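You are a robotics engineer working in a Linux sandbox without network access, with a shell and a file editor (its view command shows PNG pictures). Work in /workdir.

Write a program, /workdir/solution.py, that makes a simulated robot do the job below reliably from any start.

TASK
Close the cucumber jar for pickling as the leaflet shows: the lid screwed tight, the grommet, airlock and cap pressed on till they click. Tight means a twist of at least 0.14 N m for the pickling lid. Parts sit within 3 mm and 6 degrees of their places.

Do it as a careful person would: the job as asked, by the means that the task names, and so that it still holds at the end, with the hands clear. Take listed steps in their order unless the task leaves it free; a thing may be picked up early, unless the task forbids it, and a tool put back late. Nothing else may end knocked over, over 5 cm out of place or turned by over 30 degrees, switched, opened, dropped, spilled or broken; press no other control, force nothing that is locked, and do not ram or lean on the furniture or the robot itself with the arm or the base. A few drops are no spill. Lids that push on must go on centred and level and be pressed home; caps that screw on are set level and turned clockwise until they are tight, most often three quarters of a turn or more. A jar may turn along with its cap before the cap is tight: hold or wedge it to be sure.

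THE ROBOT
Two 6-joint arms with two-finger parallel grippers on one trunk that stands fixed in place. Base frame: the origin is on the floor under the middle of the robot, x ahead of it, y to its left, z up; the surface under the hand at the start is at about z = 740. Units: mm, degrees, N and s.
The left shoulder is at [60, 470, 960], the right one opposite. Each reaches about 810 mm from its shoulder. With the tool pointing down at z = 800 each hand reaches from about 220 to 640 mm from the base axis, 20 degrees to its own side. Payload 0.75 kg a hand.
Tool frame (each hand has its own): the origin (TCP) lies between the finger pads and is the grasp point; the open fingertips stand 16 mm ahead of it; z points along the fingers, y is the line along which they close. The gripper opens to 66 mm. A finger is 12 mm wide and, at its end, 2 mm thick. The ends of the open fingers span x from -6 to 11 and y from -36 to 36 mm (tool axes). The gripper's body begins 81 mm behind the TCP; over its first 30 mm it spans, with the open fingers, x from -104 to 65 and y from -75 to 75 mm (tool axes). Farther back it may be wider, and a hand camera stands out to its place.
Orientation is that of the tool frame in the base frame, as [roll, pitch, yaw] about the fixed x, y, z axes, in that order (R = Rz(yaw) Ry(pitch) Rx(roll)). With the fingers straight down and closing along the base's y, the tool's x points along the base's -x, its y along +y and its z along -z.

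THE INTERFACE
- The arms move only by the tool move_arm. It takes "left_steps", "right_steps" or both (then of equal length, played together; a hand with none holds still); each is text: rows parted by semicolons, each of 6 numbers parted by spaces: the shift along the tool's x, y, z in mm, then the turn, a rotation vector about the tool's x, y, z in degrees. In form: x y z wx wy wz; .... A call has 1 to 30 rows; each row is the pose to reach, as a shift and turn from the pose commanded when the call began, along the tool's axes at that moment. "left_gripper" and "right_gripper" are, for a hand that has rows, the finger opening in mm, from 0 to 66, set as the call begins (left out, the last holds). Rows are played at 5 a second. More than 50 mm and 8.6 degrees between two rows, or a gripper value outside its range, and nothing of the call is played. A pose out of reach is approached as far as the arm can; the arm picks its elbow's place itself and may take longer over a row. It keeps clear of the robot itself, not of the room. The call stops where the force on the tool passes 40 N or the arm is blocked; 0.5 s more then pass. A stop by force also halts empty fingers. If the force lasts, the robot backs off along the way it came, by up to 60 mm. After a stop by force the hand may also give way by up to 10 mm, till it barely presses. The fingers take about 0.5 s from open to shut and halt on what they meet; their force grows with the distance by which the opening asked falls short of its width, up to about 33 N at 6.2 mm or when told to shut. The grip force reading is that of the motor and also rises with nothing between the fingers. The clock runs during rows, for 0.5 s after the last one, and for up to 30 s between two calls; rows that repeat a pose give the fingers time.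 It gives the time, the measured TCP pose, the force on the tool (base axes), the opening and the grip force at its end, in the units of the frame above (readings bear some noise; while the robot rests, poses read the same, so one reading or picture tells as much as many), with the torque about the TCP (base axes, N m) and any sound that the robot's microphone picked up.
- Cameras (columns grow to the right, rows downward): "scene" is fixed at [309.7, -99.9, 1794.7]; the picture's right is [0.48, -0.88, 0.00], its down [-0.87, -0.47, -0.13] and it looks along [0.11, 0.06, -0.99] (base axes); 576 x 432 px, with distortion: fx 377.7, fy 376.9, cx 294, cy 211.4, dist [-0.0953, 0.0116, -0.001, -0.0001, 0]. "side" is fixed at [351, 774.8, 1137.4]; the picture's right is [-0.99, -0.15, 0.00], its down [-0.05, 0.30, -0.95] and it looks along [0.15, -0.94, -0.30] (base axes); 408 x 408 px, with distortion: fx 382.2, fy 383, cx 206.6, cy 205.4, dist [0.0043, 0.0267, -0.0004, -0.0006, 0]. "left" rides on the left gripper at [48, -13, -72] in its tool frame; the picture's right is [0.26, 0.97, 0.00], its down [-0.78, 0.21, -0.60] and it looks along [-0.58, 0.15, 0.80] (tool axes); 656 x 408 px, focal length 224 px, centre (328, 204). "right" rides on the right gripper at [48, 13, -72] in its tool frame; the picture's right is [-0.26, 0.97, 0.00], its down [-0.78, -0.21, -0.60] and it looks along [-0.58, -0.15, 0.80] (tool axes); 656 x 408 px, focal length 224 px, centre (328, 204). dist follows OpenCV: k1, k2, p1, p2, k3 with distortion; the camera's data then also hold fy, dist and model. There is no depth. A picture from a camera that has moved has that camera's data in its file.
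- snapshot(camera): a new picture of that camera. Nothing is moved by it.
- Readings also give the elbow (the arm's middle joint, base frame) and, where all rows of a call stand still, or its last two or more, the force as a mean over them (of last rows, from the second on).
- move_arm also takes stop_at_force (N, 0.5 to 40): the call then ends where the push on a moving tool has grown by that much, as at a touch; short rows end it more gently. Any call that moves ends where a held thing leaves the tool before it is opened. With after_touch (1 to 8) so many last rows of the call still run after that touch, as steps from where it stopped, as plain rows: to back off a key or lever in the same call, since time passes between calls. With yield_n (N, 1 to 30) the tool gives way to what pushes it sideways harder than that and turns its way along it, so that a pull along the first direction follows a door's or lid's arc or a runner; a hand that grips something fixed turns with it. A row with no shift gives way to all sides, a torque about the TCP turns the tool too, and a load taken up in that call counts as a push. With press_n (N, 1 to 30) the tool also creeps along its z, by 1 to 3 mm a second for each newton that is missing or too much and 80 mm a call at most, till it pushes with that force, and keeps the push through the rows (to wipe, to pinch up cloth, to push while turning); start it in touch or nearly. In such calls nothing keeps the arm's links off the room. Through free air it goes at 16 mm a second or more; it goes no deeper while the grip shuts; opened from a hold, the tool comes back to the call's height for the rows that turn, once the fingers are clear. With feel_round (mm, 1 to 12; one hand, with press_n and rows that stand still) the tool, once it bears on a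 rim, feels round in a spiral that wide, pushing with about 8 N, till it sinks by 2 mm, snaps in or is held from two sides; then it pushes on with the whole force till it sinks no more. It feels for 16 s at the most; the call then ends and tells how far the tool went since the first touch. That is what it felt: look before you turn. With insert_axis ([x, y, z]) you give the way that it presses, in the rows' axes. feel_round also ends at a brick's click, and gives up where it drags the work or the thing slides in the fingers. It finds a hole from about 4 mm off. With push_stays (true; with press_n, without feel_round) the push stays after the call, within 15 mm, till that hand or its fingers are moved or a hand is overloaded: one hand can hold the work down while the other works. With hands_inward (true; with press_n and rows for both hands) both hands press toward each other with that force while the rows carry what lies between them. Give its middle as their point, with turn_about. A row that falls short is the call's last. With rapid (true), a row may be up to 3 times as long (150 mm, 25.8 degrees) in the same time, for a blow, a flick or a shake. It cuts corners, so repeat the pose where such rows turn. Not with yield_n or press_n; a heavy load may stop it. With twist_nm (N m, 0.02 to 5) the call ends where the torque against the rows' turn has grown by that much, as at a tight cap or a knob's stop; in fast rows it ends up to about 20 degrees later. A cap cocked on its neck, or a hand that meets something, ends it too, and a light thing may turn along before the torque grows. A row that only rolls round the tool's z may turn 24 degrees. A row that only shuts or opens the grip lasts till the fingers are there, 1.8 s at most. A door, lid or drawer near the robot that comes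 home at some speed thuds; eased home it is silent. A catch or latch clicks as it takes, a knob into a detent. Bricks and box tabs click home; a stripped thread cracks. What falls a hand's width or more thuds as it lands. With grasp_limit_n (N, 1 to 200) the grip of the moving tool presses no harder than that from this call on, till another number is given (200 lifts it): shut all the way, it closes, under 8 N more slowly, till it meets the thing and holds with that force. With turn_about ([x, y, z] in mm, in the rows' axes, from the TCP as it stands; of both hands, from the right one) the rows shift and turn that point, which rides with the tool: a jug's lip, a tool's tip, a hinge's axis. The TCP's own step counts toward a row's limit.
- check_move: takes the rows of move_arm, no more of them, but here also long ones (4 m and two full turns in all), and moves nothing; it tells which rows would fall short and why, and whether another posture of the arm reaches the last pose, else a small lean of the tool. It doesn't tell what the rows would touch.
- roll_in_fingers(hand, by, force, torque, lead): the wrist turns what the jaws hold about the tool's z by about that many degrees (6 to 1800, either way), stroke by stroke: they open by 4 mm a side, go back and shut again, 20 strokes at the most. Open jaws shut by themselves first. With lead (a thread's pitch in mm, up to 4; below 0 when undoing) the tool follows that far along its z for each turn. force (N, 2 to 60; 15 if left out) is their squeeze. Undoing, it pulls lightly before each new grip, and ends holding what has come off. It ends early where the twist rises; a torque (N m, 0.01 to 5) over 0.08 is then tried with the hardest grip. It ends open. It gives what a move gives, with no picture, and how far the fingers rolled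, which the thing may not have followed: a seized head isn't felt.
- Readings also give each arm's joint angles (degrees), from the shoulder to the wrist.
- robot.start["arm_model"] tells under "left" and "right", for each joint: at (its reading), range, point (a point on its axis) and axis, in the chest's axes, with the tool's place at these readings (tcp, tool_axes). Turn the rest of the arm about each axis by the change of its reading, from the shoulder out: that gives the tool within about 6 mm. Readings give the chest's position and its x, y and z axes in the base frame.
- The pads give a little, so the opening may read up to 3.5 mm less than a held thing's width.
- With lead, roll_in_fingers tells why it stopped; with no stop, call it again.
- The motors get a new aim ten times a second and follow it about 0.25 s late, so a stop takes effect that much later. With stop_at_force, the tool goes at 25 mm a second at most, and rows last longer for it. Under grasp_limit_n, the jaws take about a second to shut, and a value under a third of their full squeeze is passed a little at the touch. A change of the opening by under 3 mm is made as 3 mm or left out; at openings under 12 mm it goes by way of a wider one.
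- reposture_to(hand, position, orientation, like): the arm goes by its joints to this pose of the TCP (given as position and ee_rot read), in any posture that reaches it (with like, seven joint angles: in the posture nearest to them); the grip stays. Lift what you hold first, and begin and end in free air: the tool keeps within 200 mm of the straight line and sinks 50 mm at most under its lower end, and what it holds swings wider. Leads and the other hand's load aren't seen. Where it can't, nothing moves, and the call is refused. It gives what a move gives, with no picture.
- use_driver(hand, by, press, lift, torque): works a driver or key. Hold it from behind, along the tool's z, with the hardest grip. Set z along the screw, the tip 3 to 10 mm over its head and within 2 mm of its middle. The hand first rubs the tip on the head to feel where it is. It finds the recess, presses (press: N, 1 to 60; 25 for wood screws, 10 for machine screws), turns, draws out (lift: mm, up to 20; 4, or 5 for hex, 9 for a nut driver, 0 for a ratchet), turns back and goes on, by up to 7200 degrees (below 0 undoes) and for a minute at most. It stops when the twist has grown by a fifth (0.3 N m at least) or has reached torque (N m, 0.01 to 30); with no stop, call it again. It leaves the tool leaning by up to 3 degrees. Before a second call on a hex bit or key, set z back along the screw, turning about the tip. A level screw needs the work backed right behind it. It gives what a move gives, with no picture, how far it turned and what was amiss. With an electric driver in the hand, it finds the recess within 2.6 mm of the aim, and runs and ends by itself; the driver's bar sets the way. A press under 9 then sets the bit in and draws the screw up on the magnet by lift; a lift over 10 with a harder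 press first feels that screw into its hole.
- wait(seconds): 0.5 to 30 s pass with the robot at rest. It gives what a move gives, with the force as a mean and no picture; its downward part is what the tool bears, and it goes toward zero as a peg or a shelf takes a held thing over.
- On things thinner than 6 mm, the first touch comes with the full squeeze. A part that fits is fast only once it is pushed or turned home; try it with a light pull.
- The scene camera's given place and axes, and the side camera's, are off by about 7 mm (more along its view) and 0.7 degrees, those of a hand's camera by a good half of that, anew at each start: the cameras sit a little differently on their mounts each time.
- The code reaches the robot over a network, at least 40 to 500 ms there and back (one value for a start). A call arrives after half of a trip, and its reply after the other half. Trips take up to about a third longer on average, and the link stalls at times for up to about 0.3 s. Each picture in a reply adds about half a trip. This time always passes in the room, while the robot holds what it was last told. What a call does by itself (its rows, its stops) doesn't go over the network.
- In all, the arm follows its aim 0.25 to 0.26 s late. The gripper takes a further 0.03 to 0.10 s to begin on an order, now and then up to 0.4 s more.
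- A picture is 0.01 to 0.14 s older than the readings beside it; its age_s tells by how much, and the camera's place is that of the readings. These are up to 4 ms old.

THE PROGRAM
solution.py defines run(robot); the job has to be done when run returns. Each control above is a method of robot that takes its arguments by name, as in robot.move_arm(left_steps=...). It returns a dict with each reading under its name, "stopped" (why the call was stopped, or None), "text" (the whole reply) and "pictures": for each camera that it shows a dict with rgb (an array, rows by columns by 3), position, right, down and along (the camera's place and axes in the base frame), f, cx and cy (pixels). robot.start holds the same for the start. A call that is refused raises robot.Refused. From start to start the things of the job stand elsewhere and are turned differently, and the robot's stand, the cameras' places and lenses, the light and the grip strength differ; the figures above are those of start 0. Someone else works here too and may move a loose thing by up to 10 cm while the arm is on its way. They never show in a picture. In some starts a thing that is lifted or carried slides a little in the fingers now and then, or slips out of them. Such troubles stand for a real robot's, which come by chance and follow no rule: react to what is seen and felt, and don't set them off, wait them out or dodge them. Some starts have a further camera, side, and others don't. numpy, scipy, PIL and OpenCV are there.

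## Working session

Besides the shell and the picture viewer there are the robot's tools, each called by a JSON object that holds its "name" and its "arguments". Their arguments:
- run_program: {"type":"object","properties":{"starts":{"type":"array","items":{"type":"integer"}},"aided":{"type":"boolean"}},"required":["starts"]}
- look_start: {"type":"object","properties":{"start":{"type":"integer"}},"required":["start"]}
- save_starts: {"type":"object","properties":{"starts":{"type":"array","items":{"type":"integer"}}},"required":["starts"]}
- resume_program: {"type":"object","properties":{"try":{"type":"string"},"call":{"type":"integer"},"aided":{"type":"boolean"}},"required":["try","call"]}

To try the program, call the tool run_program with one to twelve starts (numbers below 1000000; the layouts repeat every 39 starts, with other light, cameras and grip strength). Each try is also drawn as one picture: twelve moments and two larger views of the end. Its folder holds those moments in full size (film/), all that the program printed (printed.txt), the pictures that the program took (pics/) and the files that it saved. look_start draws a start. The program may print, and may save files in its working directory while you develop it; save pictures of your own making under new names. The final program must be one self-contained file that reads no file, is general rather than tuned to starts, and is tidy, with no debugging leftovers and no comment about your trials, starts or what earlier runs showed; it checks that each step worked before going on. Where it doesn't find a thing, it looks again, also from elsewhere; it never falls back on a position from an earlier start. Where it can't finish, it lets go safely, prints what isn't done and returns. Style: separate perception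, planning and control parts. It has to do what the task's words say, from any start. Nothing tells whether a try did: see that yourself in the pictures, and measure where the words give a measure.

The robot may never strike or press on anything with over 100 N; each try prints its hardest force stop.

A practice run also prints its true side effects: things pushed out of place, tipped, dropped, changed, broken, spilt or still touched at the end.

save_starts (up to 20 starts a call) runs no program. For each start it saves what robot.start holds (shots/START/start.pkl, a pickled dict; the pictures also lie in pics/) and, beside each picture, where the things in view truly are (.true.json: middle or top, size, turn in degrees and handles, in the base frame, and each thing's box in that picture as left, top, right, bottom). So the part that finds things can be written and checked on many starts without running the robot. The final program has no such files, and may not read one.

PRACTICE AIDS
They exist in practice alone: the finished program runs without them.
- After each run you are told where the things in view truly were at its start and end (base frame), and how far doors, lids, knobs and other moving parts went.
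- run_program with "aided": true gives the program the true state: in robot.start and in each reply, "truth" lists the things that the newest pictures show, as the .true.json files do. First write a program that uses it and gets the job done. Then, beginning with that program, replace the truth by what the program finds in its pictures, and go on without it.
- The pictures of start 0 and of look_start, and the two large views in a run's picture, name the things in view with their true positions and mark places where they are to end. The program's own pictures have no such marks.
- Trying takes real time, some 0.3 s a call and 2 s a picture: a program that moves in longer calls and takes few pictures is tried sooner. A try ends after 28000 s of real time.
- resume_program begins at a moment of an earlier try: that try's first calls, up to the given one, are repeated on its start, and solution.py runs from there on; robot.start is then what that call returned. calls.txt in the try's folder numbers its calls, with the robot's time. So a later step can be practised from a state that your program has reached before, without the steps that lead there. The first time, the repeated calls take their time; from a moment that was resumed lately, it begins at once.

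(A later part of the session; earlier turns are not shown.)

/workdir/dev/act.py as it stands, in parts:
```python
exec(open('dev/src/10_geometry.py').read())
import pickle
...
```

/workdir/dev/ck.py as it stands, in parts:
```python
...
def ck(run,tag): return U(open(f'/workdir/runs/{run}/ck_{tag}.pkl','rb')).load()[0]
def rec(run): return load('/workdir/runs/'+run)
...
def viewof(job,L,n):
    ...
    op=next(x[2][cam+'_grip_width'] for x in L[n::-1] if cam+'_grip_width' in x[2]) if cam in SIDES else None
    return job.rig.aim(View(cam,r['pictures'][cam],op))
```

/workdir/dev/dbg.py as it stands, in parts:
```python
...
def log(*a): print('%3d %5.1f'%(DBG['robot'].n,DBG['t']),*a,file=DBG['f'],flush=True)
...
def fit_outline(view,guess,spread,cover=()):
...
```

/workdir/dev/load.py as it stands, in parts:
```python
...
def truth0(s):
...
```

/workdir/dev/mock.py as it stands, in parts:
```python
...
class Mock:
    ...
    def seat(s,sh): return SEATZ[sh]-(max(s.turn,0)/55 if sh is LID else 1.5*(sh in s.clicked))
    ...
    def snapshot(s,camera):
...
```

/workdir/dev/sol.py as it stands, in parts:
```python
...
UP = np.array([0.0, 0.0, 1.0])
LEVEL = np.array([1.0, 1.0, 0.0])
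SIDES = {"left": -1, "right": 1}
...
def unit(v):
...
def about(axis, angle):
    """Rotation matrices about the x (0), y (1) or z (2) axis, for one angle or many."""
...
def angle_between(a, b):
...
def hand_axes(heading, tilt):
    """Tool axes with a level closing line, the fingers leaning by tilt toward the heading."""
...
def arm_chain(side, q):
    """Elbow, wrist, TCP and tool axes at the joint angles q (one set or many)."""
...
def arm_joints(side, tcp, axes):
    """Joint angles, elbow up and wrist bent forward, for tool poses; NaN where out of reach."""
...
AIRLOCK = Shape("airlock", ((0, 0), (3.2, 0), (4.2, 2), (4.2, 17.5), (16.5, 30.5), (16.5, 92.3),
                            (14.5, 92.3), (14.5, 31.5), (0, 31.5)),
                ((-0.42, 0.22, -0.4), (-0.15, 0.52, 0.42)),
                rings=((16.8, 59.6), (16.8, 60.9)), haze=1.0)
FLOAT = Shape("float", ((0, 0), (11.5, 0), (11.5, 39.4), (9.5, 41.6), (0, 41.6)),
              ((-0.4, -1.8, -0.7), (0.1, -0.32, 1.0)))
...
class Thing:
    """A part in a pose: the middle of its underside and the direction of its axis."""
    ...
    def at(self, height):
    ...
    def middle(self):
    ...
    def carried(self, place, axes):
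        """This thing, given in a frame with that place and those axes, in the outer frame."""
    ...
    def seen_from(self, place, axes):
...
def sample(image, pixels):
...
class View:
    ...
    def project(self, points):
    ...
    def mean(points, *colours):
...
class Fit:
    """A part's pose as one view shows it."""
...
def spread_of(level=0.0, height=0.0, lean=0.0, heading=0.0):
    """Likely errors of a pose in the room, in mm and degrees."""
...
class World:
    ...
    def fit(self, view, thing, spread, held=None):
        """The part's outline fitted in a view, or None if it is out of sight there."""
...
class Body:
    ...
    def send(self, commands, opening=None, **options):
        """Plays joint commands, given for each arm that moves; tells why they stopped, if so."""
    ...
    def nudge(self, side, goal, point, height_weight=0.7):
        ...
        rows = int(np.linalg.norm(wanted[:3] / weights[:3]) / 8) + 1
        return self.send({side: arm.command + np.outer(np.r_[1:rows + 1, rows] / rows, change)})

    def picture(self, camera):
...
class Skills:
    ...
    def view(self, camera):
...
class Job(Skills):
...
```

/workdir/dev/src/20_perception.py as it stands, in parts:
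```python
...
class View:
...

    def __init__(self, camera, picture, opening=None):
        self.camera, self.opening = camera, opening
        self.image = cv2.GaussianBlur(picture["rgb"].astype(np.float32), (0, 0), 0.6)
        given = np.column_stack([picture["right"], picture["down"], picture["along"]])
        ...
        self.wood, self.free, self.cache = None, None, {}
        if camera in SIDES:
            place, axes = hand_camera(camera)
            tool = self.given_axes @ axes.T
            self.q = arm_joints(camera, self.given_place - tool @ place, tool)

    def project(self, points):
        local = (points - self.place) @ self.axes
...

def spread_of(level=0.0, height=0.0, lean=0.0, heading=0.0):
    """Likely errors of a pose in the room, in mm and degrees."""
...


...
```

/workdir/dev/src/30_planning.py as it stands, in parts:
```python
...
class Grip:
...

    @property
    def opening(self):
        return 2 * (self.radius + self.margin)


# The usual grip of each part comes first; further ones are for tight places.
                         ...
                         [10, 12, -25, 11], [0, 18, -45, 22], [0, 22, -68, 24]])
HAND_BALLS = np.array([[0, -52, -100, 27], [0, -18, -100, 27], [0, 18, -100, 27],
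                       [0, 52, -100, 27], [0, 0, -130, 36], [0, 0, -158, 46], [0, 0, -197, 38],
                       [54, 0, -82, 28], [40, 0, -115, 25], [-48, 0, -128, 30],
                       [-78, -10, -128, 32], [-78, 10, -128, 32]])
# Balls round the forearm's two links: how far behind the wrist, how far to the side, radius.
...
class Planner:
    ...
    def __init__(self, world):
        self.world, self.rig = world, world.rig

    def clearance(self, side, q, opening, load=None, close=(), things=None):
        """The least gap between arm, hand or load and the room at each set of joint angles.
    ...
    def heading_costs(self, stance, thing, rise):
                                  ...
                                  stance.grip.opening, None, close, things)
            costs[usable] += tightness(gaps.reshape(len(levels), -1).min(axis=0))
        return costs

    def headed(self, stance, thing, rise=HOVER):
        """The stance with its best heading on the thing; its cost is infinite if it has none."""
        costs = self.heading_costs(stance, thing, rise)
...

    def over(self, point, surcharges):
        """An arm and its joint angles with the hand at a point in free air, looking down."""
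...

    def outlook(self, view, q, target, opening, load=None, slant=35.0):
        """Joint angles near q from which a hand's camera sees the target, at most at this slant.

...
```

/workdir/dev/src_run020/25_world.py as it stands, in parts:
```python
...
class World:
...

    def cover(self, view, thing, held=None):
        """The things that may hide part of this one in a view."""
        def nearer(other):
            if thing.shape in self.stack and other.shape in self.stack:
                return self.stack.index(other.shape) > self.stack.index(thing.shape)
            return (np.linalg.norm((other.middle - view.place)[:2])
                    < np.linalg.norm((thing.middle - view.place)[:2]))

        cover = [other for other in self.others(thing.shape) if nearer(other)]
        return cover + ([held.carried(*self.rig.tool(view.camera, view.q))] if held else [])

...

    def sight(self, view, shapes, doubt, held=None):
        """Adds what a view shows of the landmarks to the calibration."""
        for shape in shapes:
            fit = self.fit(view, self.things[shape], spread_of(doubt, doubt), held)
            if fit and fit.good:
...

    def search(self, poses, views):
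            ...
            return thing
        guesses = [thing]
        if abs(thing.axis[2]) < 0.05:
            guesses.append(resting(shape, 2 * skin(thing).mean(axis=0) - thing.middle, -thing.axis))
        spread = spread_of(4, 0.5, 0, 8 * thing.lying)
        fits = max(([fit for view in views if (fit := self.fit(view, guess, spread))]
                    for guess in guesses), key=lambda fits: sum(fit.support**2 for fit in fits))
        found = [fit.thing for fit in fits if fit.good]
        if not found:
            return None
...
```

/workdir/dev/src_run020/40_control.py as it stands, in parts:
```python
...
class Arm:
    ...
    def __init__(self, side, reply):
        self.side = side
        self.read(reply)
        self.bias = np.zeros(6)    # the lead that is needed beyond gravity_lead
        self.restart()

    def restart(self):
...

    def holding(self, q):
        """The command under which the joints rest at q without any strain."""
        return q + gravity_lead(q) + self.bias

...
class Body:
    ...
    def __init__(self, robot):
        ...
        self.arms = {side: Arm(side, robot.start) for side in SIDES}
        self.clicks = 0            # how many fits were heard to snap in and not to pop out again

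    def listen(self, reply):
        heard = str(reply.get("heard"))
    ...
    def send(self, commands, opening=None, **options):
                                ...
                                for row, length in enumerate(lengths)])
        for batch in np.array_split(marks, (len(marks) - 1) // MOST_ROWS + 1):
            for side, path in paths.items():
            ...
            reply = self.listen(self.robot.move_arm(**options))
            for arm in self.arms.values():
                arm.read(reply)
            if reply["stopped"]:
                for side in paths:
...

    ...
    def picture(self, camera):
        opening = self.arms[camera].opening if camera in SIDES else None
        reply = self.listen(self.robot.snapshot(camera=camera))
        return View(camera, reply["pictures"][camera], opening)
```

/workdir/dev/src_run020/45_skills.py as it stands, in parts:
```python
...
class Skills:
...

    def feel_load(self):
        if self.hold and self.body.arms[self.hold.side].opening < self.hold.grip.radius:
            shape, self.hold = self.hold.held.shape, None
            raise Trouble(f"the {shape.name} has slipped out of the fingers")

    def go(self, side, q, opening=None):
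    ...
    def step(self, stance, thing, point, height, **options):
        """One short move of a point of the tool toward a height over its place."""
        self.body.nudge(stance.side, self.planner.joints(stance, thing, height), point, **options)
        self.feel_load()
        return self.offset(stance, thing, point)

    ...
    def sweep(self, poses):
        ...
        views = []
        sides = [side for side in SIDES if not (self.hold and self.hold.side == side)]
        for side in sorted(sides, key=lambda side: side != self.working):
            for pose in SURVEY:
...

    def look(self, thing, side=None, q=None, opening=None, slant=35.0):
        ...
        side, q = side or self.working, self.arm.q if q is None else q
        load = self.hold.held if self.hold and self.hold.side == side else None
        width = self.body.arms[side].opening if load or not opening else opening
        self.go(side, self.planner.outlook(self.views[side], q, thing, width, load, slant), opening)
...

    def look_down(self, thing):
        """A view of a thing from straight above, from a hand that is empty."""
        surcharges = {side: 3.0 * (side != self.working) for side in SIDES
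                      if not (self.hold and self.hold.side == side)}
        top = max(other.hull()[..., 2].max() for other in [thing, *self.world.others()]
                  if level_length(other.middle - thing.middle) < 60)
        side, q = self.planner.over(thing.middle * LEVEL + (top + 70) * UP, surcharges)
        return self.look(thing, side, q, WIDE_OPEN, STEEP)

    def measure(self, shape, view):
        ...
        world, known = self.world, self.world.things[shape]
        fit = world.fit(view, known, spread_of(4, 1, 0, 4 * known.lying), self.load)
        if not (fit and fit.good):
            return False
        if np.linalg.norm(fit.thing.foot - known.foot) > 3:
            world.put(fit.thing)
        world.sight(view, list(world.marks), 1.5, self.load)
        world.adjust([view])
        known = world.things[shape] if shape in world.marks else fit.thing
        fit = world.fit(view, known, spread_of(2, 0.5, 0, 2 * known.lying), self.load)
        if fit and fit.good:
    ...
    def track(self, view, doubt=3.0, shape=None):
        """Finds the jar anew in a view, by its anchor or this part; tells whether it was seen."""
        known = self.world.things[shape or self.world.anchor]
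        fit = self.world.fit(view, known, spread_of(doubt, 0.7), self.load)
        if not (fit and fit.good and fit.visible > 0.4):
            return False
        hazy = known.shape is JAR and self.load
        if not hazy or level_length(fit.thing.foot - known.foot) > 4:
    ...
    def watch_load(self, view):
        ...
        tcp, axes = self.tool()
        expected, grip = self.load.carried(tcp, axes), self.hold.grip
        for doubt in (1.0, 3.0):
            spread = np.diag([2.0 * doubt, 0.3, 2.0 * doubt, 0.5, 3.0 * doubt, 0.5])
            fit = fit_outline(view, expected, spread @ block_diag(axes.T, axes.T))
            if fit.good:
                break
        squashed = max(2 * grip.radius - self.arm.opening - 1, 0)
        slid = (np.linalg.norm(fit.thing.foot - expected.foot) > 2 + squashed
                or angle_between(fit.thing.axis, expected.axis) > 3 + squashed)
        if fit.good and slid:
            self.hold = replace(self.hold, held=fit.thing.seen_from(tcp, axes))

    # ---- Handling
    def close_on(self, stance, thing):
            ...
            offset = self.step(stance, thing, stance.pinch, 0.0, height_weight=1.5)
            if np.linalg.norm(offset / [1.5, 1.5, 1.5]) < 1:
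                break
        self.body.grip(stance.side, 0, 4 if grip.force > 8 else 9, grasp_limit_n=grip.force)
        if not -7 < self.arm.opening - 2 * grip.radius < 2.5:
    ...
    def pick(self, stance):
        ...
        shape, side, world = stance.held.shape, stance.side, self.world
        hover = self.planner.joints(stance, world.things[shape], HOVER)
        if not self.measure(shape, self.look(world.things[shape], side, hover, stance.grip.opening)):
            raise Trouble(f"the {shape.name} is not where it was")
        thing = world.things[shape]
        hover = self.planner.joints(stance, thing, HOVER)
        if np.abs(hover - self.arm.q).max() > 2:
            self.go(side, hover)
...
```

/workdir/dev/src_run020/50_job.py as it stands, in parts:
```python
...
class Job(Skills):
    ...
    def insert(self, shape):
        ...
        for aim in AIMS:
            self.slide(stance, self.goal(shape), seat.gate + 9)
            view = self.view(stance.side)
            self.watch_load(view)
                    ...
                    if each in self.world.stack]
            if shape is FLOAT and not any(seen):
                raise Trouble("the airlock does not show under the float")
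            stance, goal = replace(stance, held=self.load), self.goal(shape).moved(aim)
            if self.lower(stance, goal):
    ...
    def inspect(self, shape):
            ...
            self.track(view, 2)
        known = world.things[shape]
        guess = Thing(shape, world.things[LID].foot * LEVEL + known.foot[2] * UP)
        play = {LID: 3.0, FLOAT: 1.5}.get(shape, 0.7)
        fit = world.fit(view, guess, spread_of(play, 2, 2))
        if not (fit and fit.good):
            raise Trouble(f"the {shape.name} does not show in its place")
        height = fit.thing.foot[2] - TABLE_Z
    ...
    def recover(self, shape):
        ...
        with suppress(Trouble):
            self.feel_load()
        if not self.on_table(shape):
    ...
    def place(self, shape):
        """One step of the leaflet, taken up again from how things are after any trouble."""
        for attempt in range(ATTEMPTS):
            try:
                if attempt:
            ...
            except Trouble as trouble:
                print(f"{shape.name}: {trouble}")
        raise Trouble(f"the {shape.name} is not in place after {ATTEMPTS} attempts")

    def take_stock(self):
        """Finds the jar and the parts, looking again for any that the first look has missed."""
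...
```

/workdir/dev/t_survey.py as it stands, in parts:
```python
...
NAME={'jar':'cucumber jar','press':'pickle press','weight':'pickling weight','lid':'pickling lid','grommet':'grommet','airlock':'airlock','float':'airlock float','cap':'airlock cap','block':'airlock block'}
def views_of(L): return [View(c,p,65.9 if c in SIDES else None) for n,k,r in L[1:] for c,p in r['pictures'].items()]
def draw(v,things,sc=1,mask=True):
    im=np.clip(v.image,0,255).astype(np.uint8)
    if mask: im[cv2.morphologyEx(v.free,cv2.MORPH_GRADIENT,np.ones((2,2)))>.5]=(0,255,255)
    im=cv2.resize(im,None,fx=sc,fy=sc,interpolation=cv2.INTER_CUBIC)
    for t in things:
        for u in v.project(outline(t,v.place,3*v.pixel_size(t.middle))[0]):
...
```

```bash
cd /workdir && python3 - <<'E'
import re
def sub(path,old,new,count=1):
    s=open(path).read(); assert s.count(old)>=1,(path,old[:60]); assert count!=1 or s.count(old)==1,(path,'multi',old[:60]); open(path,'w').write(s.replace(old,new))
P='dev/src/20_perception.py'
sub(P,'''    def __init__(self, camera, picture, opening=None):
        self.camera, self.opening = camera, opening
''','''    def __init__(self, camera, picture):
        self.camera = camera
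        self.q = self.opening = None           # of the arm, if the camera rides on one
''')
sub(P,'''        if camera in SIDES:
            place, axes = hand_camera(camera)
            tool = self.given_axes @ axes.T
            self.q = arm_joints(camera, self.given_place - tool @ place, tool)

''','''
''')
C='dev/src/40_control.py'
sub(C,'''        self.side = side
        self.read(reply)
''','''        self.side = side
        self.read(reply)
        _, _, tcp, axes = arm_chain(side, self.q)
        self.mount = (reply["pictures"][side]["position"] - tcp) @ axes
''')
sub(C,'''    def holding(self, q):
''','''    def read_view(self, view):
        """A picture brings no readings, but its camera's given pose tells the joint angles."""
        axes = view.given_axes @ hand_camera(self.side)[1].T
        self.q = arm_joints(self.side, view.given_place - axes @ self.mount, axes)
        view.q, view.opening = self.q, self.opening

    def holding(self, q):
''')
sub(C,'''        opening = self.arms[camera].opening if camera in SIDES else None
        reply = self.listen(self.robot.snapshot(camera=camera))
        return View(camera, reply["pictures"][camera], opening)
''','''        view = View(camera, self.listen(self.robot.snapshot(camera=camera))["pictures"][camera])
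        if camera in SIDES:
            self.arms[camera].read_view(view)
        return view
''')
sub(C,'''        self.clicks = 0            # how many fits were heard to snap in and not to pop out again
''','''        self.clicks = 0            # how many fits were heard to snap in and not to pop out again
        self.leaning = False       # whether an arm leant on something during the last move
''')
sub(C,'''        for batch in np.array_split(marks''','''        self.leaning = False
        for batch in np.array_split(marks''')
sub(C,'''            for arm in self.arms.values():
                arm.read(reply)
''','''            self.leaning |= "leant on" in reply["text"]
            for arm in self.arms.values():
                arm.read(reply)
''')
L='dev/src/30_planning.py'
sub(L,'''HAND_BALLS = np.array([[0, -52, -100, 27], [0, -18, -100, 27], [0, 18, -100, 27],
                       [0, 52, -100, 27], [0, 0, -130, 36], [0, 0, -158, 46], [0, 0, -197, 38],
                       [54, 0, -82, 28], [40, 0, -115, 25], [-48, 0, -128, 30],
                       [-78, -10, -128, 32], [-78, 10, -128, 32]])''','''HAND_BALLS = np.array([[0, -53, -99, 29], [0, -18, -100, 27], [0, 18, -100, 27],
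                       [0, 53, -99, 29], [0, 0, -130, 36], [0, 0, -158, 46], [0, 0, -197, 38],
                       [54, 0, -82, 28], [40, 0, -115, 25], [-48, 0, -128, 30],
                       [-76, 0, -130, 34], [-88, -12, -121, 25], [-88, 12, -121, 25]])''')
sub('dev/ck.py',"    return job.rig.aim(View(cam,r['pictures'][cam],op))","""    v=View(cam,r['pictures'][cam])
    if cam in SIDES: a=Arm(cam,L[0][2]); a.opening=op; a.read_view(v)
    return job.rig.aim(v)""")
sub('dev/t_survey.py',"def views_of(L): return [View(c,p,65.9 if c in SIDES else None) for n,k,r in L[1:] for c,p in r['pictures'].items()]","""def views_of(L):
    V=[View(c,p) for n,k,r in L[1:] for c,p in r['pictures'].items()]
    for v in V:
        if v.camera in SIDES:
            v.opening=65.9; pl,ax=hand_camera(v.camera); t=v.given_axes@ax.T; v.q=arm_joints(v.camera,v.given_place-t@pl,t)
    return V""")
E
python3 dev/build.py lib && (python3 dev/t_plan.py $(seq 0 19) > /tmp/p1.txt & python3 dev/t_plan.py $(seq 20 38) > /tmp/p2.txt; wait; cat /tmp/p1.txt /tmp/p2.txt | cut -c1-175)
```

```text
2111 lines
{'press': 131, 'weight': 133, 'lid': 145, 'grommet': 58, 'airlock': 90, 'float': 90, 'cap': 90}
0 12s pr:l6r0(0.5)      we:l-6r-6(0.9)    li:l12r-6(0.8)    gr:r18(1.3)       ai:r-63(1.2)      fl:r-12(1.5)      ca:r0(0.6)       
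1 9s pr:r0(0.5)        we:r6(1.0)        li:l-6r-6(0.8)    gr:r-12(1.2)      ai:r42(0.8)       fl:r-6(1.7)       ca:r-6(0.6)      
2 10s pr:r12(1.3)       we:l-6r18(0.9)    li:l42(0.9)       gr:r18(1.4)       ai:l48(0.8)       fl:r24(2.7)       ca:r24(0.9)      
3 7s pr:l12(0.7)       we:l12(1.1)       li:l12(1.0)       gr:r18(2.0)       ai:r72(2.4)       fl:l24(1.9)       ca:l24(0.6)      
4 7s pr:r6(0.5)        we:l24(1.0)       li:l24(0.9)       gr:r-6(1.3)       ai:r42(0.7)       fl:r-6(2.2)       ca:r0(0.6)       
5 6s pr:r6(0.5)        we:l6(1.2)        li:l12(0.8)       gr:r-6(1.6)       ai:r54(1.9)       fl:r12(1.7)       ca:r6(0.6)       
6 8s pr:r0(0.5)        we:l-6r24(1.0)    li:r12(0.8)       gr:r-6(1.3)       ai:r-81(1.9)      fl:r18(1.6)       ca:r-6(0.8)      
7 9s pr:r18(0.7)       we:l-6r18(0.9)    li:l36(0.9)       gr:r18(1.4)       ai:r-81(2.3)      fl:r-30(3.3)      ca:r24(0.9)      
8 15s pr:r0(0.5)        we:r12(0.9)       li:l-6r-6(0.8)    gr:r-18(1.2)      ai:r-99r-54(1.1)  fl:r6(1.7)        ca:r-6(0.6)      
9 10s pr:r0(0.5)        we:l-6r0(1.0)     li:l30(1.3)       gr:r6(1.3)        ai:r-90(1.9)      fl:r18(1.6)       ca:r-6(0.6)      
10 9s pr:l24r24(1.8)    we:r24(1.5)       li:l-6r24(1.3)    gr:r24(2.3)       ai:r-72(2.2)      fl:r36(2.0)       ca:r36(0.7)      
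11 10s pr:l0(0.5)        we:l0(1.0)        li:l18(0.8)       gr:r-36(3.9)      ai:l-63(1.6)      fl:l24(1.6)       ca:r12l0(0.6)    
12 7s pr:l18(0.8)       we:l18(1.0)       li:r0(0.9)        gr:r6(1.3)        ai:r-81(2.1)      fl:r12(1.8)       ca:r12(0.6)      
13 9s pr:r6(0.5)        we:l-6r6(1.0)     li:r12(0.8)       gr:r6(1.4)        ai:r-63(1.8)      fl:r18(1.6)       ca:r12(0.8)      
14 7s pr:l0(0.5)        we:l12(0.9)       li:l0(0.9)        gr:r6(1.5)        ai:r-72(2.0)      fl:r18(1.8)       ca:r18(0.6)      
15 7s pr:l12(0.8)       we:l12(1.2)       li:l12(1.1)       gr:l12(1.9)       ai:r54(1.9)       fl:r6(1.8)        ca:r0(0.9)       
16 8s pr:r0(0.5)        we:l0(1.0)        li:r6(0.9)        gr:r12(1.3)       ai:r42(0.7)       fl:r6(1.7)        ca:r0(0.6)       
17 8s pr:r0(0.5)        we:r18(0.9)       li:r6(0.9)        gr:r6(1.3)        ai:r-54(1.2)      fl:r6(1.7)        ca:r-6(0.6)      
18 8s pr:l0r0(0.5)      we:r18(0.9)       li:r30(0.9)       gr:r6(1.3)        ai:r42(0.8)       fl:r0(1.9)        ca:r0(0.6)       
19 9s pr:r0(0.5)        we:l-6r-6(0.9)    li:r12(0.8)       gr:r0(1.4)        ai:r42(0.6)       fl:r6(1.9)        ca:r0(1.1)       
{'press': 131, 'weight': 133, 'lid': 145, 'grommet': 58, 'airlock': 90, 'float': 90, 'cap': 90}
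20 9s pr:r6(0.5)        we:l-6r6(1.0)     li:l36(1.0)       gr:r0(1.7)        ai:r48(1.1)       fl:r12(2.1)       ca:r12(0.6)      
21 14s pr:l6(0.5)        we:l6(1.0)        li:l12(0.8)       gr:l24(1.5)       ai:r-81l48(1.1)   fl:l48(2.1)       ca:l42(0.6)      
22 12s pr:l0r0(0.5)      we:l-6r-6(0.9)    li:r12(0.8)       gr:r-6(1.3)       ai:r81(2.6)       fl:r6(1.7)        ca:l36r6(0.6)    
23 7s pr:l6(0.5)        we:l0(1.3)        li:l6(0.9)        gr:r-6(1.3)       ai:r72(2.3)       fl:r6(1.8)        ca:r-12(1.4)     
24 7s pr:r24(1.3)       we:l24(1.1)       li:r24(0.8)       gr:r6(1.3)        ai:r42(0.8)       fl:r6(1.7)        ca:r0(0.6)       
25 9s pr:l18(0.8)       we:l18(1.0)       li:l18(0.9)       gr:r36(3.3)       ai:r90r54(0.6)    fl:r48(2.5)       ca:r-6l30(0.6)   
26 9s pr:l0(0.5)        we:l-6(0.9)       li:l0(0.9)        gr:r6l-6(1.3)     ai:l-72(1.1)      fl:r0l-6(1.7)     ca:l18(0.6)      
27 10s pr:r0(0.5)        we:l-6r-6(0.9)    li:l42(1.0)       gr:r12(1.3)       ai:r54(2.1)       fl:r-18(1.5)      ca:r0(0.6)       
28 7s pr:l0(0.5)        we:l6(1.0)        li:l-6(0.8)       gr:r24(2.0)       ai:r48(0.5)       fl:r36(1.8)       ca:l12(0.6)      
29 33s pr:l6r6(0.6)      we:r24(1.0)       li:l30(1.7)       gr:r12(1.3)       ai:r117[23]l48(0.4) fl:r18(1.9)       ca:r18(0.6)      
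30 35s pr:r12(0.5)       we:l-24(5.5)      li:l30(1.0)       gr:r-6(1.3)       ai:r-108r42(0.8)  fl:r-6(1.7)       ca:r0(0.6)       
31 8s pr:r0(0.5)        we:l18(1.9)       li:r-6(0.8)       gr:r0(1.4)        ai:r-63(1.4)      fl:r-6(1.7)       ca:r0(0.6)       
32 6s pr:r12(0.7)       we:r12(1.0)       li:l-30(3.0)      gr:r12(1.6)       ai:r-54(1.8)      fl:r24(1.8)       ca:r24(0.6)      
33 9s pr:r-6(0.5)       we:l-6r0(1.0)     li:l30(1.2)       gr:r6(1.3)        ai:r-90(2.1)      fl:r6(1.7)        ca:r0(0.6)       
34 9s pr:r12(0.5)       we:l6r-6(0.9)     li:r18(0.8)       gr:r-6(1.3)       ai:r54(2.0)       fl:r-6(1.8)       ca:r0(0.6)       
35 12s pr:l0r6(0.5)      we:l-6r6(1.0)     li:r30(0.8)       gr:r6(1.3)        ai:r-72(1.9)      fl:r12(2.1)       ca:r36[49](0.6)  
36 7s pr:r0(0.5)        we:l24(1.5)       li:l24(1.4)       gr:r6(1.3)        ai:r42(0.7)       fl:r24(1.6)       ca:r6(0.6)       
37 17s pr:r6(0.5)        we:l-6r6(1.0)     li:l18r6(0.9)     gr:r6(1.3)        ai:r-108r42(0.5)  fl:r18(1.6)       ca:l48[16]r12(0.8)
38 9s pr:r0(0.5)        we:l12r-6(0.9)    li:r12(0.8)       gr:r-6(1.3)       ai:r-81(1.8)      fl:r-6(1.7)       ca:r-6(0.6)      
```

```bash
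cd /workdir && cat > dev/t_stem.py <<'E'
import sys; sys.path.insert(0,'/workdir/dev')
from ck import *
def stem_contrast(view, airlock):
    stem = airlock.at(np.arange(3.0, 18, 2)[:, None])
    across = 10 * unit(np.cross(airlock.axis, airlock.foot - view.place))
    pixels = view.project(np.array([stem, stem + across, stem - across]))
    if sample(view.free, pixels).min() < 0.5: return np.nan
    red, green, blue = np.moveaxis(np.log(sample(view.image, pixels) + 12), -1, 0)
    on, *beside = np.mean(blue - red, axis=1)
    return on - max(beside)
def flip(t,p): return Thing(t.shape,t.at(p),-t.axis)
for s in range(8):
    run=f'020_start{s}'; L=rec(run); job=ck(run,'press'); a=job.world.things.get(AIRLOCK)
    T=truth0(s)['airlock']; print(s,'belief',a.middle.round(),a.axis,'true',T['centre'],about(2,T['yaw']+90)[:,0])
    ns=[i for i,(n,k,r) in enumerate(L) if n=='snapshot' and k['camera'] in SIDES][:10]
    V=[viewof(job,L,n) for n in ns]
    for p in (None,122.8,105,92.3):
        t=a if p is None else flip(a,p)
        F=[job.world.fit(v,t,spread_of(4,.5,0,8)) for v in V]
        print('  ',p,' '.join('%5.2f/%.2f'%(stem_contrast(v,f.thing),f.support) if f else '    -     ' for v,f in zip(V,F)))
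E
python3 dev/t_stem.py
```

```text
0 belief [ 566. -118.  756.] [-0.72  0.69  0.  ] true [564.0, -119.0, 757.0] [-0.71  0.71  0.  ]
   None     -       0.46/0.82     -       0.42/0.91     -          -       0.20/0.65  0.40/0.73  0.26/0.67  0.52/0.83
   122.8     -        nan/0.81     -      -0.02/0.70     -          -       0.11/0.61 -0.06/0.70  0.05/0.62 -0.03/0.73
   105     -       0.19/0.58     -      -0.02/0.71     -          -       0.02/0.50  0.11/0.56  0.07/0.44  0.07/0.60
   92.3     -       0.11/0.66     -       0.07/0.60     -          -       0.06/0.54  0.17/0.68  0.05/0.47  0.07/0.63
1 belief [ 330. -358.  756.] [ 0.6 -0.8  0. ] true [337.0, -359.0, 757.0] [ 0.59 -0.81  0.  ]
   None     -       0.48/0.59  0.27/0.95  0.33/0.71     -        nan/0.84  0.14/0.79  0.29/0.84     -       0.39/0.76
   122.8     -        nan/0.74   nan/0.73 -0.02/0.68     -      -0.00/0.70 -0.05/0.71   nan/0.77     -      -0.00/0.59
   105     -        nan/0.52   nan/0.77  0.01/0.47     -      -0.00/0.63 -0.06/0.75   nan/0.67     -      -0.01/0.59
   92.3     -        nan/0.48   nan/0.62  0.01/0.52     -      -0.03/0.54  0.08/0.70 -0.05/0.58     -      -0.03/0.50
2 belief [ 407. -100.  756.] [-0.06  1.    0.  ] true [408.0, -94.0, 757.0] [-0.07  1.    0.  ]
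   None     -       0.53/0.88   nan/0.93  0.37/0.73     -       0.48/0.69  0.24/0.83  0.51/0.80  0.39/0.88  0.60/0.71
   122.8     -          -        nan/0.64 -0.04/0.61     -        nan/0.66  0.03/0.67  0.06/0.76  0.07/0.77 -0.00/0.65
   105     -        nan/0.59   nan/0.73  0.08/0.48     -        nan/0.51  0.01/0.65  0.06/0.65  0.24/0.67  0.04/0.57
   92.3     -        nan/0.40   nan/0.78  0.05/0.46     -        nan/0.43  0.01/0.63  0.03/0.67  0.17/0.78  0.04/0.61
3 belief [ 487. -269.  756.] [0.99 0.12 0.  ] true [489.0, -270.0, 757.0] [0.99 0.1  0.  ]
   None     -       0.43/0.76     -       0.62/0.74     -       0.64/0.73     -       0.48/0.85  0.44/0.71   nan/1.00
   122.8     -       0.02/0.72     -        nan/0.74     -        nan/0.75     -       0.01/0.77 -0.03/0.67     -     
   105     -       0.02/0.65     -        nan/0.66     -        nan/0.72     -       0.03/0.74  0.00/0.53   nan/0.84
   92.3     -      -0.01/0.60     -        nan/0.59     -        nan/0.55     -       0.03/0.56  0.03/0.60   nan/0.58
4 belief [ 371. -274.  756.] [0.78 0.62 0.  ] true [376.0, -269.0, 757.0] [0.78 0.63 0.  ]
   None     -       0.55/0.73     -       0.44/0.80     -        nan/0.90     -       0.28/0.90     -       0.51/0.67
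   122.8     -      -0.00/0.60     -      -0.02/0.67     -      -0.04/0.72     -      -0.02/0.73     -      -0.03/0.61
   105     -      -0.01/0.57     -      -0.00/0.45     -      -0.02/0.57     -      -0.02/0.62     -      -0.03/0.64
   92.3  0.00/0.74  0.05/0.46     -       0.02/0.58     -       0.01/0.67     -      -0.02/0.51     -      -0.01/0.50
5 belief [ 510. -331.  756.] [-0.72  0.69  0.  ] true [514.0, -333.0, 757.0] [-0.73  0.68  0.  ]
   None     -       0.29/0.57     -       0.53/0.58     -       0.51/0.51  0.04/0.75  0.60/0.57  0.34/0.86     -     
   122.8     -      -0.02/0.48     -      -0.00/0.58     -      -0.03/0.50 -0.05/0.77 -0.03/0.52  0.17/0.75     -     
   105     -      -0.03/0.50     -      -0.02/0.42     -      -0.07/0.50 -0.03/0.74 -0.04/0.47  0.21/0.83     -     
   92.3     -       0.10/0.45     -      -0.05/0.44     -      -0.00/0.40  0.04/0.65  0.20/0.41  0.01/0.59     -     
6 belief [287. -47. 756.] [-0.81 -0.59  0.  ] true [282.0, -47.0, 757.0] [-0.81 -0.59  0.  ]
   None  0.58/0.74  0.44/0.63  0.47/0.65  0.13/0.87     -          -          -          -       0.44/0.73  0.31/0.82
   122.8  0.00/0.58 -0.05/0.59  0.02/0.57   nan/0.86     -          -          -          -        nan/0.77   nan/0.71
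   105  0.00/0.49 -0.05/0.59 -0.01/0.47   nan/0.61     -          -          -          -        nan/0.69  0.01/0.53
   92.3 -0.01/0.44 -0.01/0.51 -0.00/0.51   nan/0.56     -          -          -          -        nan/0.57  0.09/0.56
7 belief [362. -46. 756.] [ 0.89 -0.45  0.  ] true [363.0, -47.0, 757.0] [ 0.89 -0.45  0.  ]
   None  0.51/0.77  0.54/0.52  0.51/0.76  0.19/0.94     -        nan/0.85   nan/0.87   nan/0.90  0.38/0.79  0.42/0.81
   122.8   nan/0.66   nan/0.57   nan/0.74 -0.04/0.76     -      -0.03/0.43 -0.02/0.75 -0.01/0.65 -0.04/0.72 -0.05/0.60
   105   nan/0.73   nan/0.53   nan/0.68  0.03/0.65     -          -       0.03/0.65  0.06/0.75 -0.02/0.59  0.09/0.57
   92.3   nan/0.51   nan/0.54   nan/0.57  0.05/0.67     -          -       0.02/0.66 -0.04/0.73  0.03/0.55 -0.05/0.60
```

```bash
cd /workdir && grep -h "stopped" runs/020_*/log.txt | cut -c1-200 | awk '{print $NF, $(NF-1), $(NF-2), $(NF-3)}' | sort | uniq -c; for s in 0 1 2 3 4 5 6 7; do grep -A400 -m1 "CHECKPOINT grommet" runs/020_start$s/log.txt >/dev/null; grep -h "fit p.* lid " runs/020_start$s/log.txt | awk '{print $6 ($NF=="BAD"?"!":"")}' | cut -d/ -f1,2,3 | awk '{split($0,a,"/"); if (a[1]<0.7 || $0 ~ /!/) printf "%s ", $0} END {print NR}'; done
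```

```text
      1 com'} the outside); something
      1 i pose commanded the
      2 p commanded the asked;
      3 pose commanded the asked;
24
30
0.69/0.68/0.79 0.64/0.91/0.96 0.98/0.26/1.00! 26
0.65/0.67/0.68 0.68/0.93/0.80 0.69/0.69/0.69 0.65/0.68/0.68 24
25
16
0.66/0.93/0.99 0.65/0.75/0.98 1.00/0.28/1.00! 29
0.66/0.91/0.93 21
```

```bash
cd /workdir && cat > dev/ed.py <<'E'
def sub(path,old,new):
    path=path if '/' in path else {'G':'dev/src/10_geometry.py','T':'dev/src/15_parts.py','P':'dev/src/20_perception.py','W':'dev/src/25_world.py','L':'dev/src/30_planning.py','C':'dev/src/40_control.py','S':'dev/src/45_skills.py','J':'dev/src/50_job.py'}[path]
    s=open(path).read(); assert s.count(old)==1,(path,s.count(old),old[:70]); open(path,'w').write(s.replace(old,new))
E
python3 - <<'E'
import sys; sys.path.insert(0,'dev')
from ed import sub
# airlock direction
sub('P','''def spread_of(''','''def stem_contrast(view, airlock):
    """How much bluer the picture is on the airlock's stem than beside it; 0 if out of sight."""
    stem = airlock.at(np.arange(3.0, 18, 2)[:, None])
    across = 10 * unit(np.cross(airlock.axis, airlock.foot - view.place))
    pixels = view.project(np.array([stem, stem + across, stem - across]))
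    red, _, blue = np.moveaxis(np.log(sample(view.image, pixels) + 12), -1, 0)
    on, *beside = np.mean(blue - red, axis=1)
    return (on - max(beside)) * (sample(view.free, pixels).min() > 0.5)


def spread_of(''')
sub('W','''        guesses = [thing]
        if abs(thing.axis[2]) < 0.05:
            guesses.append(resting(shape, 2 * skin(thing).mean(axis=0) - thing.middle, -thing.axis))
        spread = spread_of(4, 0.5, 0, 8 * thing.lying)
        fits = max(([fit for view in views if (fit := self.fit(view, guess, spread))]
                    for guess in guesses), key=lambda fits: sum(fit.support**2 for fit in fits))
        found = [fit.thing for fit in fits if fit.good]
''','''        fits = self.fit_either_way(views, thing, spread_of(4, 0.5, 0, 8 * thing.lying))
        found = [fit.thing for fit in fits if fit.good]
''')
sub('W','''    def sight(self''','''    def fit_either_way(self, views, thing, spread, trust=0.0):
        """Fits in the views that show the part, turned end for end if it lies so and fits better."""
        guesses = [(thing, trust)]
        if abs(thing.axis[2]) < 0.05:
            middle = 2 * skin(thing).mean(axis=0) - thing.middle
            guesses.append((resting(thing.shape, middle, -thing.axis), 0.0))
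        options = []
        for guess, merit in guesses:
            fits = {view: fit for view in views if (fit := self.fit(view, guess, spread))}
            merit += sum(fit.support**2 for fit in fits.values())
            if thing.shape is AIRLOCK:
                merit += sum(stem_contrast(view, fit.thing) for view, fit in fits.items())
            options.append((merit, list(fits.values())))
        return max(options, key=lambda option: option[0])[1]

    def sight(self''')
sub('W','''            if thing.shape in self.stack and other.shape in self.stack:
                return self.stack.index(other.shape) > self.stack.index(thing.shape)
''','''            if self.over_jar(thing) and self.over_jar(other):
                return order.index(other.shape) > order.index(thing.shape)
''')
sub('W','''        cover = [other for other in self.others(thing.shape) if nearer(other)]
''','''        order = (BLOCK, JAR) + PARTS
        cover = [other for other in self.others(thing.shape) if nearer(other)]
''')
sub('W','''    def cover(self''','''    def over_jar(self, thing):
        return JAR in self.things and level_length(thing.middle - self.things[JAR].foot) < 45

    def cover(self''')
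sub('S','''        fit = world.fit(view, known, spread_of(4, 1, 0, 4 * known.lying), self.load)
        if not (fit and fit.good):
            return False
        if np.linalg.norm(fit.thing.foot - known.foot) > 3:
''','''        fits = world.fit_either_way([view], known, spread_of(4, 1, 0, 4 * known.lying), 0.15)
        if not (fits and (fit := fits[0]).good):
            return False
        if np.linalg.norm(fit.thing.foot - known.foot) > 3:
''')
sub('S','''        world.sight(view, list(world.marks), 1.5, self.load)
''','''        world.sight(view, list(world.marks), 1.5)
''')
sub('S','''spread_of(2, 0.5, 0, 2 * known.lying), self.load)''','''spread_of(2, 0.5, 0, 2 * known.lying))''')
sub('W','''    def sight(self, view, shapes, doubt, held=None):''','''    def sight(self, view, shapes, doubt):''')
sub('W','''spread_of(doubt, doubt), held)''','''spread_of(doubt, doubt))''')
sub('S','''        hover = self.planner.joints(stance, world.things[shape], HOVER)
        if not self.measure(shape, self.look(world.things[shape], side, hover, stance.grip.opening)):
            raise Trouble(f"the {shape.name} is not where it was")
        thing = world.things[shape]
''','''        known = world.things[shape]
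        view = self.look(known, side, self.planner.joints(stance, known, HOVER), stance.grip.opening)
        seen, thing = self.measure(shape, view), world.things[shape]
        if not seen or np.linalg.norm(thing.hull() - known.hull(), axis=-1).min() > 15:
            raise Trouble(f"the {shape.name} is not where it was")
''')
E
grep -n "hull()" dev/src/45_skills.py
```

```text
184:        top = max(other.hull()[..., 2].max() for other in [thing, *self.world.others()]
269:        if not seen or np.linalg.norm(thing.hull() - known.hull(), axis=-1).min() > 15:
```

```bash
cd /workdir && python3 - <<'E'
import sys; sys.path.insert(0,'dev')
from ed import sub
sub('S','''        hover = self.planner.joints(stance, thing, HOVER)
        if np.abs(hover - self.arm.q).max() > 2:''','''        hover = self.planner.joints(stance, thing, HOVER)
        if not np.abs(hover - self.arm.q).max() < 2:''')
sub('S','''        seen, thing = self.measure(shape, view), world.things[shape]
        if not seen or np.linalg.norm(thing.hull() - known.hull(), axis=-1).min() > 15:
''','''        seen, thing = self.measure(shape, view), world.things[shape]
        if (not seen or level_length(thing.middle - known.middle) > 20
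                or angle_between(thing.axis, known.axis) > 20):
''')
# loads and feeling
sub('S','''    @property
    def load(self):
        """The part in the working hand, in its tool frame."""
        return self.hold.held if self.hold and self.hold.side == self.working else None
''','''    def load_of(self, side):
        """The part in a hand, in its tool frame."""
        return self.hold.held if self.hold and self.hold.side == side else None

    @property
    def load(self):
        return self.load_of(self.working)
''')
sub('S','''    def feel_load(self):
        if self.hold and self.body.arms[self.hold.side].opening < self.hold.grip.radius:
            shape, self.hold = self.hold.held.shape, None
            raise Trouble(f"the {shape.name} has slipped out of the fingers")
''','''    def feel(self):
        """Checks after a move that the load is still held and that the arm has met nothing."""
        if self.hold and self.body.arms[self.hold.side].opening < self.hold.grip.radius:
            shape, self.hold = self.hold.held.shape, None
            raise Trouble(f"the {shape.name} has slipped out of the fingers")
        if self.body.leaning:
            raise Trouble("the arm has touched something")
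''')
for f in ('dev/src/45_skills.py','dev/src/50_job.py'):
    s=open(f).read(); open(f,'w').write(s.replace('self.feel_load()','self.feel()'))
sub('S','''        self.body.nudge(stance.side, self.planner.joints(stance, thing, height), point, **options)
        self.feel()
''','''        self.body.nudge(stance.side, self.planner.joints(stance, thing, height), point, **options)
        self.feel()
''')
sub('C','''        return self.send({side: arm.command + np.outer(np.r_[1:rows + 1, rows] / rows, change)})
''','''        shares = np.r_[1:rows + 1, rows] / rows
        if stopped := self.send({side: arm.command + np.outer(shares, change)}):
            raise Trouble(f"the hand has met something: {stopped}")
''')
sub('S','''        sides = [side for side in SIDES if not (self.hold and self.hold.side == side)]
''','''        sides = [side for side in SIDES if not self.load_of(side)]
''')
sub('S','''        load = self.hold.held if self.hold and self.hold.side == side else None
''','''        load = self.load_of(side)
''')
sub('S','''        """A view of a thing from straight above, from a hand that is empty."""
        surcharges = {side: 3.0 * (side != self.working) for side in SIDES
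                      if not (self.hold and self.hold.side == side)}
        top = max(other.hull()[..., 2].max() for other in [thing, *self.world.others()]
                  if level_length(other.middle - thing.middle) < 60)
        side, q = self.planner.over(thing.middle * LEVEL + (top + 70) * UP, surcharges)
        return self.look(thing, side, q, WIDE_OPEN, STEEP)
''','''        """A view of a thing from straight above, from an empty hand if one gets there."""
        top = max(other.hull()[..., 2].max() for other in [thing, *self.world.others()]
                  if level_length(other.middle - thing.middle) < 60)
        options = []
        for side in SIDES:
            load = self.load_of(side)
            height = top + 70 + (load.shape.height / 2 if load else 0)
            cost, q = self.planner.over(side, thing.middle * LEVEL + height * UP, load)
            options.append((cost + 3 * (side != self.working) + 15 * bool(load), side, q))
        cost, side, q = min(options, key=lambda option: option[0])
        if not np.isfinite(cost):
            raise Trouble(f"neither hand gets over the {thing.shape.name}")
        return self.look(thing, side, q, WIDE_OPEN, STEEP)
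''')
s=open('dev/src/30_planning.py').read()
a=s.index('    def over(self'); b=s.index('    def outlook(')
s=s[:a]+'''    def over(self, side, point, load):
        """The cost and the joint angles of having a hand at a point in free air, looking down."""
        heading, tilt = np.array(list(product(HEADINGS, np.arange(-12.0, 61, 12)))).T
        q = self.rig.joints(side, point, hand_axes(heading, tilt))
        costs = awkwardness(q) + (tilt / 30)**2
        usable = np.isfinite(costs)
        if usable.any():
            costs[usable] += tightness(self.clearance(side, q[usable], WIDE_OPEN, load) - 8)
        return costs.min(), q[np.argmin(costs)]

'''+s[b:]
open('dev/src/30_planning.py','w').write(s)
sub('L','''        self.world, self.rig = world, world.rig
''','''        self.world, self.rig = world, world.rig
        self.shunned = []          # arms and their joint angles at which a step has failed
''')
sub('L','''            costs[usable] += tightness(gaps.reshape(len(levels), -1).min(axis=0))
''','''            costs[usable] += tightness(gaps.reshape(len(levels), -1).min(axis=0))
            for side, q in self.shunned:
                apart = np.abs(levels[0][usable] - q).max(axis=1)
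                costs[usable] += 2.5 * (side == stance.side) * np.exp(-(apart / 20)**2)
''')
sub('J','''        for attempt in range(ATTEMPTS):
''','''        self.planner.shunned = []
        for attempt in range(ATTEMPTS):
''')
sub('J','''                print(f"{shape.name}: {trouble}")
''','''                print(f"{shape.name}: {trouble}")
                if self.working:
                    self.planner.shunned.append((self.working, self.arm.q))
''')
# tracking, three ways
sub('S','''        """Finds the jar anew in a view, by its anchor or this part; tells whether it was seen."""
        known = self.world.things[shape or self.world.anchor]
        fit = self.world.fit(view, known, spread_of(doubt, 0.7), self.load)
        if not (fit and fit.good and fit.visible > 0.4):
            return False
''','''        """Finds the jar anew in a view, by its anchor or this part.

        Tells whether that was seen, or gives None where too much of it is hidden to tell.
        """
        known = self.world.things[shape or self.world.anchor]
        fit = self.world.fit(view, known, spread_of(doubt, 0.7), self.load)
        if not fit or fit.visible < 0.4:
            return None
        if not fit.good:
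            return False
''')
sub('J','''            self.slide(stance, self.goal(shape), seat.gate + 9)
''','''            self.slide(stance, self.goal(shape), seat.gate + 6)
''')
sub('J','''            if shape is FLOAT and not any(seen):
                raise Trouble("the airlock does not show under the float")
''','''            if False in seen and not any(seen):
                raise Trouble(f"the jar does not show under the {shape.name}")
''')
sub('S','''        expected, grip = self.load.carried(tcp, axes), self.hold.grip
        for doubt in (1.0, 3.0):
            spread = np.diag([2.0 * doubt, 0.3, 2.0 * doubt, 0.5, 3.0 * doubt, 0.5])
            fit = fit_outline(view, expected, spread @ block_diag(axes.T, axes.T))
            if fit.good:
                break
        squashed = max(2 * grip.radius - self.arm.opening - 1, 0)
        slid = (np.linalg.norm(fit.thing.foot - expected.foot) > 2 + squashed
                or angle_between(fit.thing.axis, expected.axis) > 3 + squashed)
        if fit.good and slid:
            self.hold = replace(self.hold, held=fit.thing.seen_from(tcp, axes))
''','''        expected = self.load.carried(tcp, axes)

        def fitted(doubt):
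            spread = np.diag([doubt, 0.3, doubt, 0.5, 1.5 * doubt, 0.5])
            return fit_outline(view, expected, spread @ block_diag(axes.T, axes.T))

        still = fitted(0.4)
        if still.support > 0.88:
            return
        moved = max(fitted(2.0), fitted(6.0), key=Fit.merit)
        squashed = max(2 * self.hold.grip.radius - self.arm.opening - 1, 0)
        slid = (np.linalg.norm(moved.thing.foot - expected.foot) > 2 + squashed
                or angle_between(moved.thing.axis, expected.axis) > 3 + squashed)
        if slid and moved.good and moved.support > max(0.72, still.support + 0.1):
            self.hold = replace(self.hold, held=moved.thing.seen_from(tcp, axes))
''')
sub('S','''            if np.linalg.norm(offset / [1.5, 1.5, 1.5]) < 1:
                break
''','''            if np.linalg.norm(offset) < 1.5:
                break
        if np.linalg.norm(offset) > 5:
            raise Trouble(f"the fingers do not get round the {thing.shape.name}")
''')
E
python3 dev/build.py rec.py dbg.py && cat dev/mock.py | head -70
```

```text
2256 lines
"""Offline smoke test: crude kinematic robot, perception replaced by truth. python3 dev/mock.py 0 1 2 [-v]"""
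import sys,os,pickle,traceback,time,io
sys.path.insert(0,'dev'); from load import *
G={'__name__':'solution'}; exec(compile(open('solution.py').read(),'solution.py','exec'),G); globals().update({k:v for k,v in G.items() if not k.startswith('__')})
NM={'cucumber jar':JAR,'pickle press':PRESS,'pickling weight':WEIGHT,'pickling lid':LID,'grommet':GROMMET,'airlock':AIRLOCK,'airlock float':FLOAT,'airlock cap':CAP,'airlock block':BLOCK}
SEATZ={PRESS:862,WEIGHT:865.5,LID:899,GROMMET:920,AIRLOCK:918,FLOAT:950,CAP:1001}
class Mock:
    class Refused(Exception): pass
    def __init__(s,n):
        s.start=pickle.load(open(f'shots/{n}/start.pkl','rb')); T=truth0(n); s.t=0; s.calls=0; s.pics=0; s.things={}; s.rnd=np.random.default_rng(n)
        for k,sh in NM.items():
            if k in T:
                t=T[k]; ax=about(2,t['yaw']+90)[:,0] if t.get('tilt',0)>45 else UP
                s.things[sh]=resting(sh,t['centre'],ax)
        L=T.get('pickling leaflet'); aw=about(2,L['yaw']+90)[:,0] if L else None
        s.leaflet=Leaflet(np.r_[L['centre'][:2],740]-aw*75,aw,210.) if L else None
        s.q={};s.P={};s.R={};s.g={};s.held={};s.F={};s.tq={};s.turn=0;s.clicked=set();s.hit=set()
        for side in SIDES:
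            q=np.delete(s.start[side+'_joint angles'],2); s.q[side]=q; s.P[side],s.R[side]=arm_chain(side,q+gravity_lead(q))[2:]; s.g[side]=66.; s.held[side]=None; s.F[side]=np.zeros(3); s.tq[side]=np.zeros(3)
    def on(s,t): return np.linalg.norm(t.foot[:2]-s.things[JAR].foot[:2])<20 and t.shape is not JAR
    def move_arm(s,**k):
        s.calls+=1; stop=None; text=''; n=0
        for side in SIDES:
            if side+'_steps' not in k: continue
            rows=np.array([r.split() for r in k[side+'_steps'].split(';')],float); n=len(rows); assert n<=30 and np.isfinite(rows).all(),'rows'
            d=np.vstack([np.zeros(6),rows]); Rs=turn(d[:,3:]); rel=rotvec_of(np.swapaxes(Rs[:-1],1,2)@Rs[1:])
            if np.linalg.norm(np.diff(d[:,:3],axis=0),axis=1).max()>50 or np.linalg.norm(rel,axis=1).max()>8.6: raise s.Refused('row too long %s %s'%(np.linalg.norm(np.diff(d[:,:3],axis=0),axis=1).max(),np.linalg.norm(rel,axis=1).max()))
            tcp,ax=arm_chain(side,s.q[side])[2:]
            if side+'_gripper' in k:
                g=k[side+'_gripper']; assert 0<=g<=66; h=s.held[side]
                if h and g>s.g[side]+1:
                    t=s.things[h.shape]; s.held[side]=None
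                    if s.on(t): s.things[h.shape]=Thing(h.shape,np.r_[(t if h.shape in (PRESS,WEIGHT,FLOAT) else s.things[JAR]).foot[:2],s.seat(h.shape)])
                    else: s.things[h.shape]=resting(h.shape,t.middle,UP if t.axis[2]>.9 else t.axis)
                if not s.held[side]:
                    was=s.g[side]; s.g[side]=g
                    for sh,t in s.things.items():
                        if sh in GRIPS and g<2*GRIPS[sh][0].radius-3<was and np.linalg.norm(t.at(GRIPS[sh][0].height)-tcp-ax@[2.5,0,12])<(9.5 if sh is not AIRLOCK else 22) and not (s.held[side] and sh is PRESS):
                            s.held[side]=t.seen_from(tcp,ax); s.g[side]=2*GRIPS[sh][0].radius-1
            P0,R0=s.P[side],s.R[side]
            for row in rows:
                s.P[side],s.R[side]=P0+R0@row[:3],R0@turn(row[3:]); c=arm_joints(side,s.P[side],s.R[side]); assert np.isfinite(c).all(),'out of reach'
                c=c-gravity_lead(s.q[side]*.3+c*.7)+s.rnd.normal(size=6)*[.05,.05,.1,.12,.12,.1]; q0=s.q[side]; q=np.clip(q0,c-JOINT_FRICTION,c+JOINT_FRICTION)
                tcp,ax=arm_chain(side,q)[2:]; h=s.held[side]; depth=0; top=None
                if h:
                    t=h.carried(tcp,ax); depth=s.seat(h.shape)-t.foot[2] if s.on(t) else 740-t.hull()[...,2].min(); top=h.shape
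                elif s.g[side]<30:
                    tip=tcp+ax@[3,0,18]; st=[t for t in s.things.values() if s.on(t) and np.linalg.norm(tip[:2]-t.foot[:2])<35 and s.g[side]<2*GRIPS[t.shape][0].radius-3]
                    if st: t=max(st,key=lambda t:t.at(t.shape.height)[2]); depth=t.at(t.shape.height)[2]-tip[2]; top=t.shape
                s.F[side]=np.zeros(3); s.tq[side]=np.zeros(3)
                if depth>0:
                    s.F[side]=UP*min(depth*(2 if depth<8 else 1),38); q=arm_joints(side,tcp+depth*UP,ax) if depth<4 else (q0 if top is not LID else arm_joints(side,tcp+depth*UP,ax))
                    if top in (GROMMET,AIRLOCK,CAP) and s.F[side][2]>16 and top not in s.clicked and (top is AIRLOCK or not h): s.clicked.add(top); text='sound: click'
                s.q[side]=q
                if h:
                    s.things[h.shape]=t=h.carried(*arm_chain(side,q)[2:])
                    if h.shape is LID and s.on(t) and t.foot[2]<902:
                        s.turn=min(s.turn-rotvec_of(arm_chain(side,q)[3]@arm_chain(side,q0)[3].T)[2],440)
                        if s.turn==440:
                            s.tq[side]=UP*.32
                            if 'twist_nm' in k: stop='torque'; s.P[side],s.R[side]=arm_chain(side,q+gravity_lead(q))[2:]; break
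                pl=s.planner
                others=[t for t in s.things.values() if not (h and t.shape is h.shape)]
                gap=pl.clearance(side,q[None],s.g[side],None,(),others)[0]
                if gap<-4.5: s.hit.add((s.calls,round(gap)))
        s.t+=.2*n+.8
        return s.reply(stop,text)
    def seat(s,sh): return SEATZ[sh]-(max(s.turn,0)/55 if sh is LID else 1.5*(sh in s.clicked))
    def reply(s,stop=None,text=''):
        r=dict(stopped=stop,text=text,time_s=s.t,pictures={})
```

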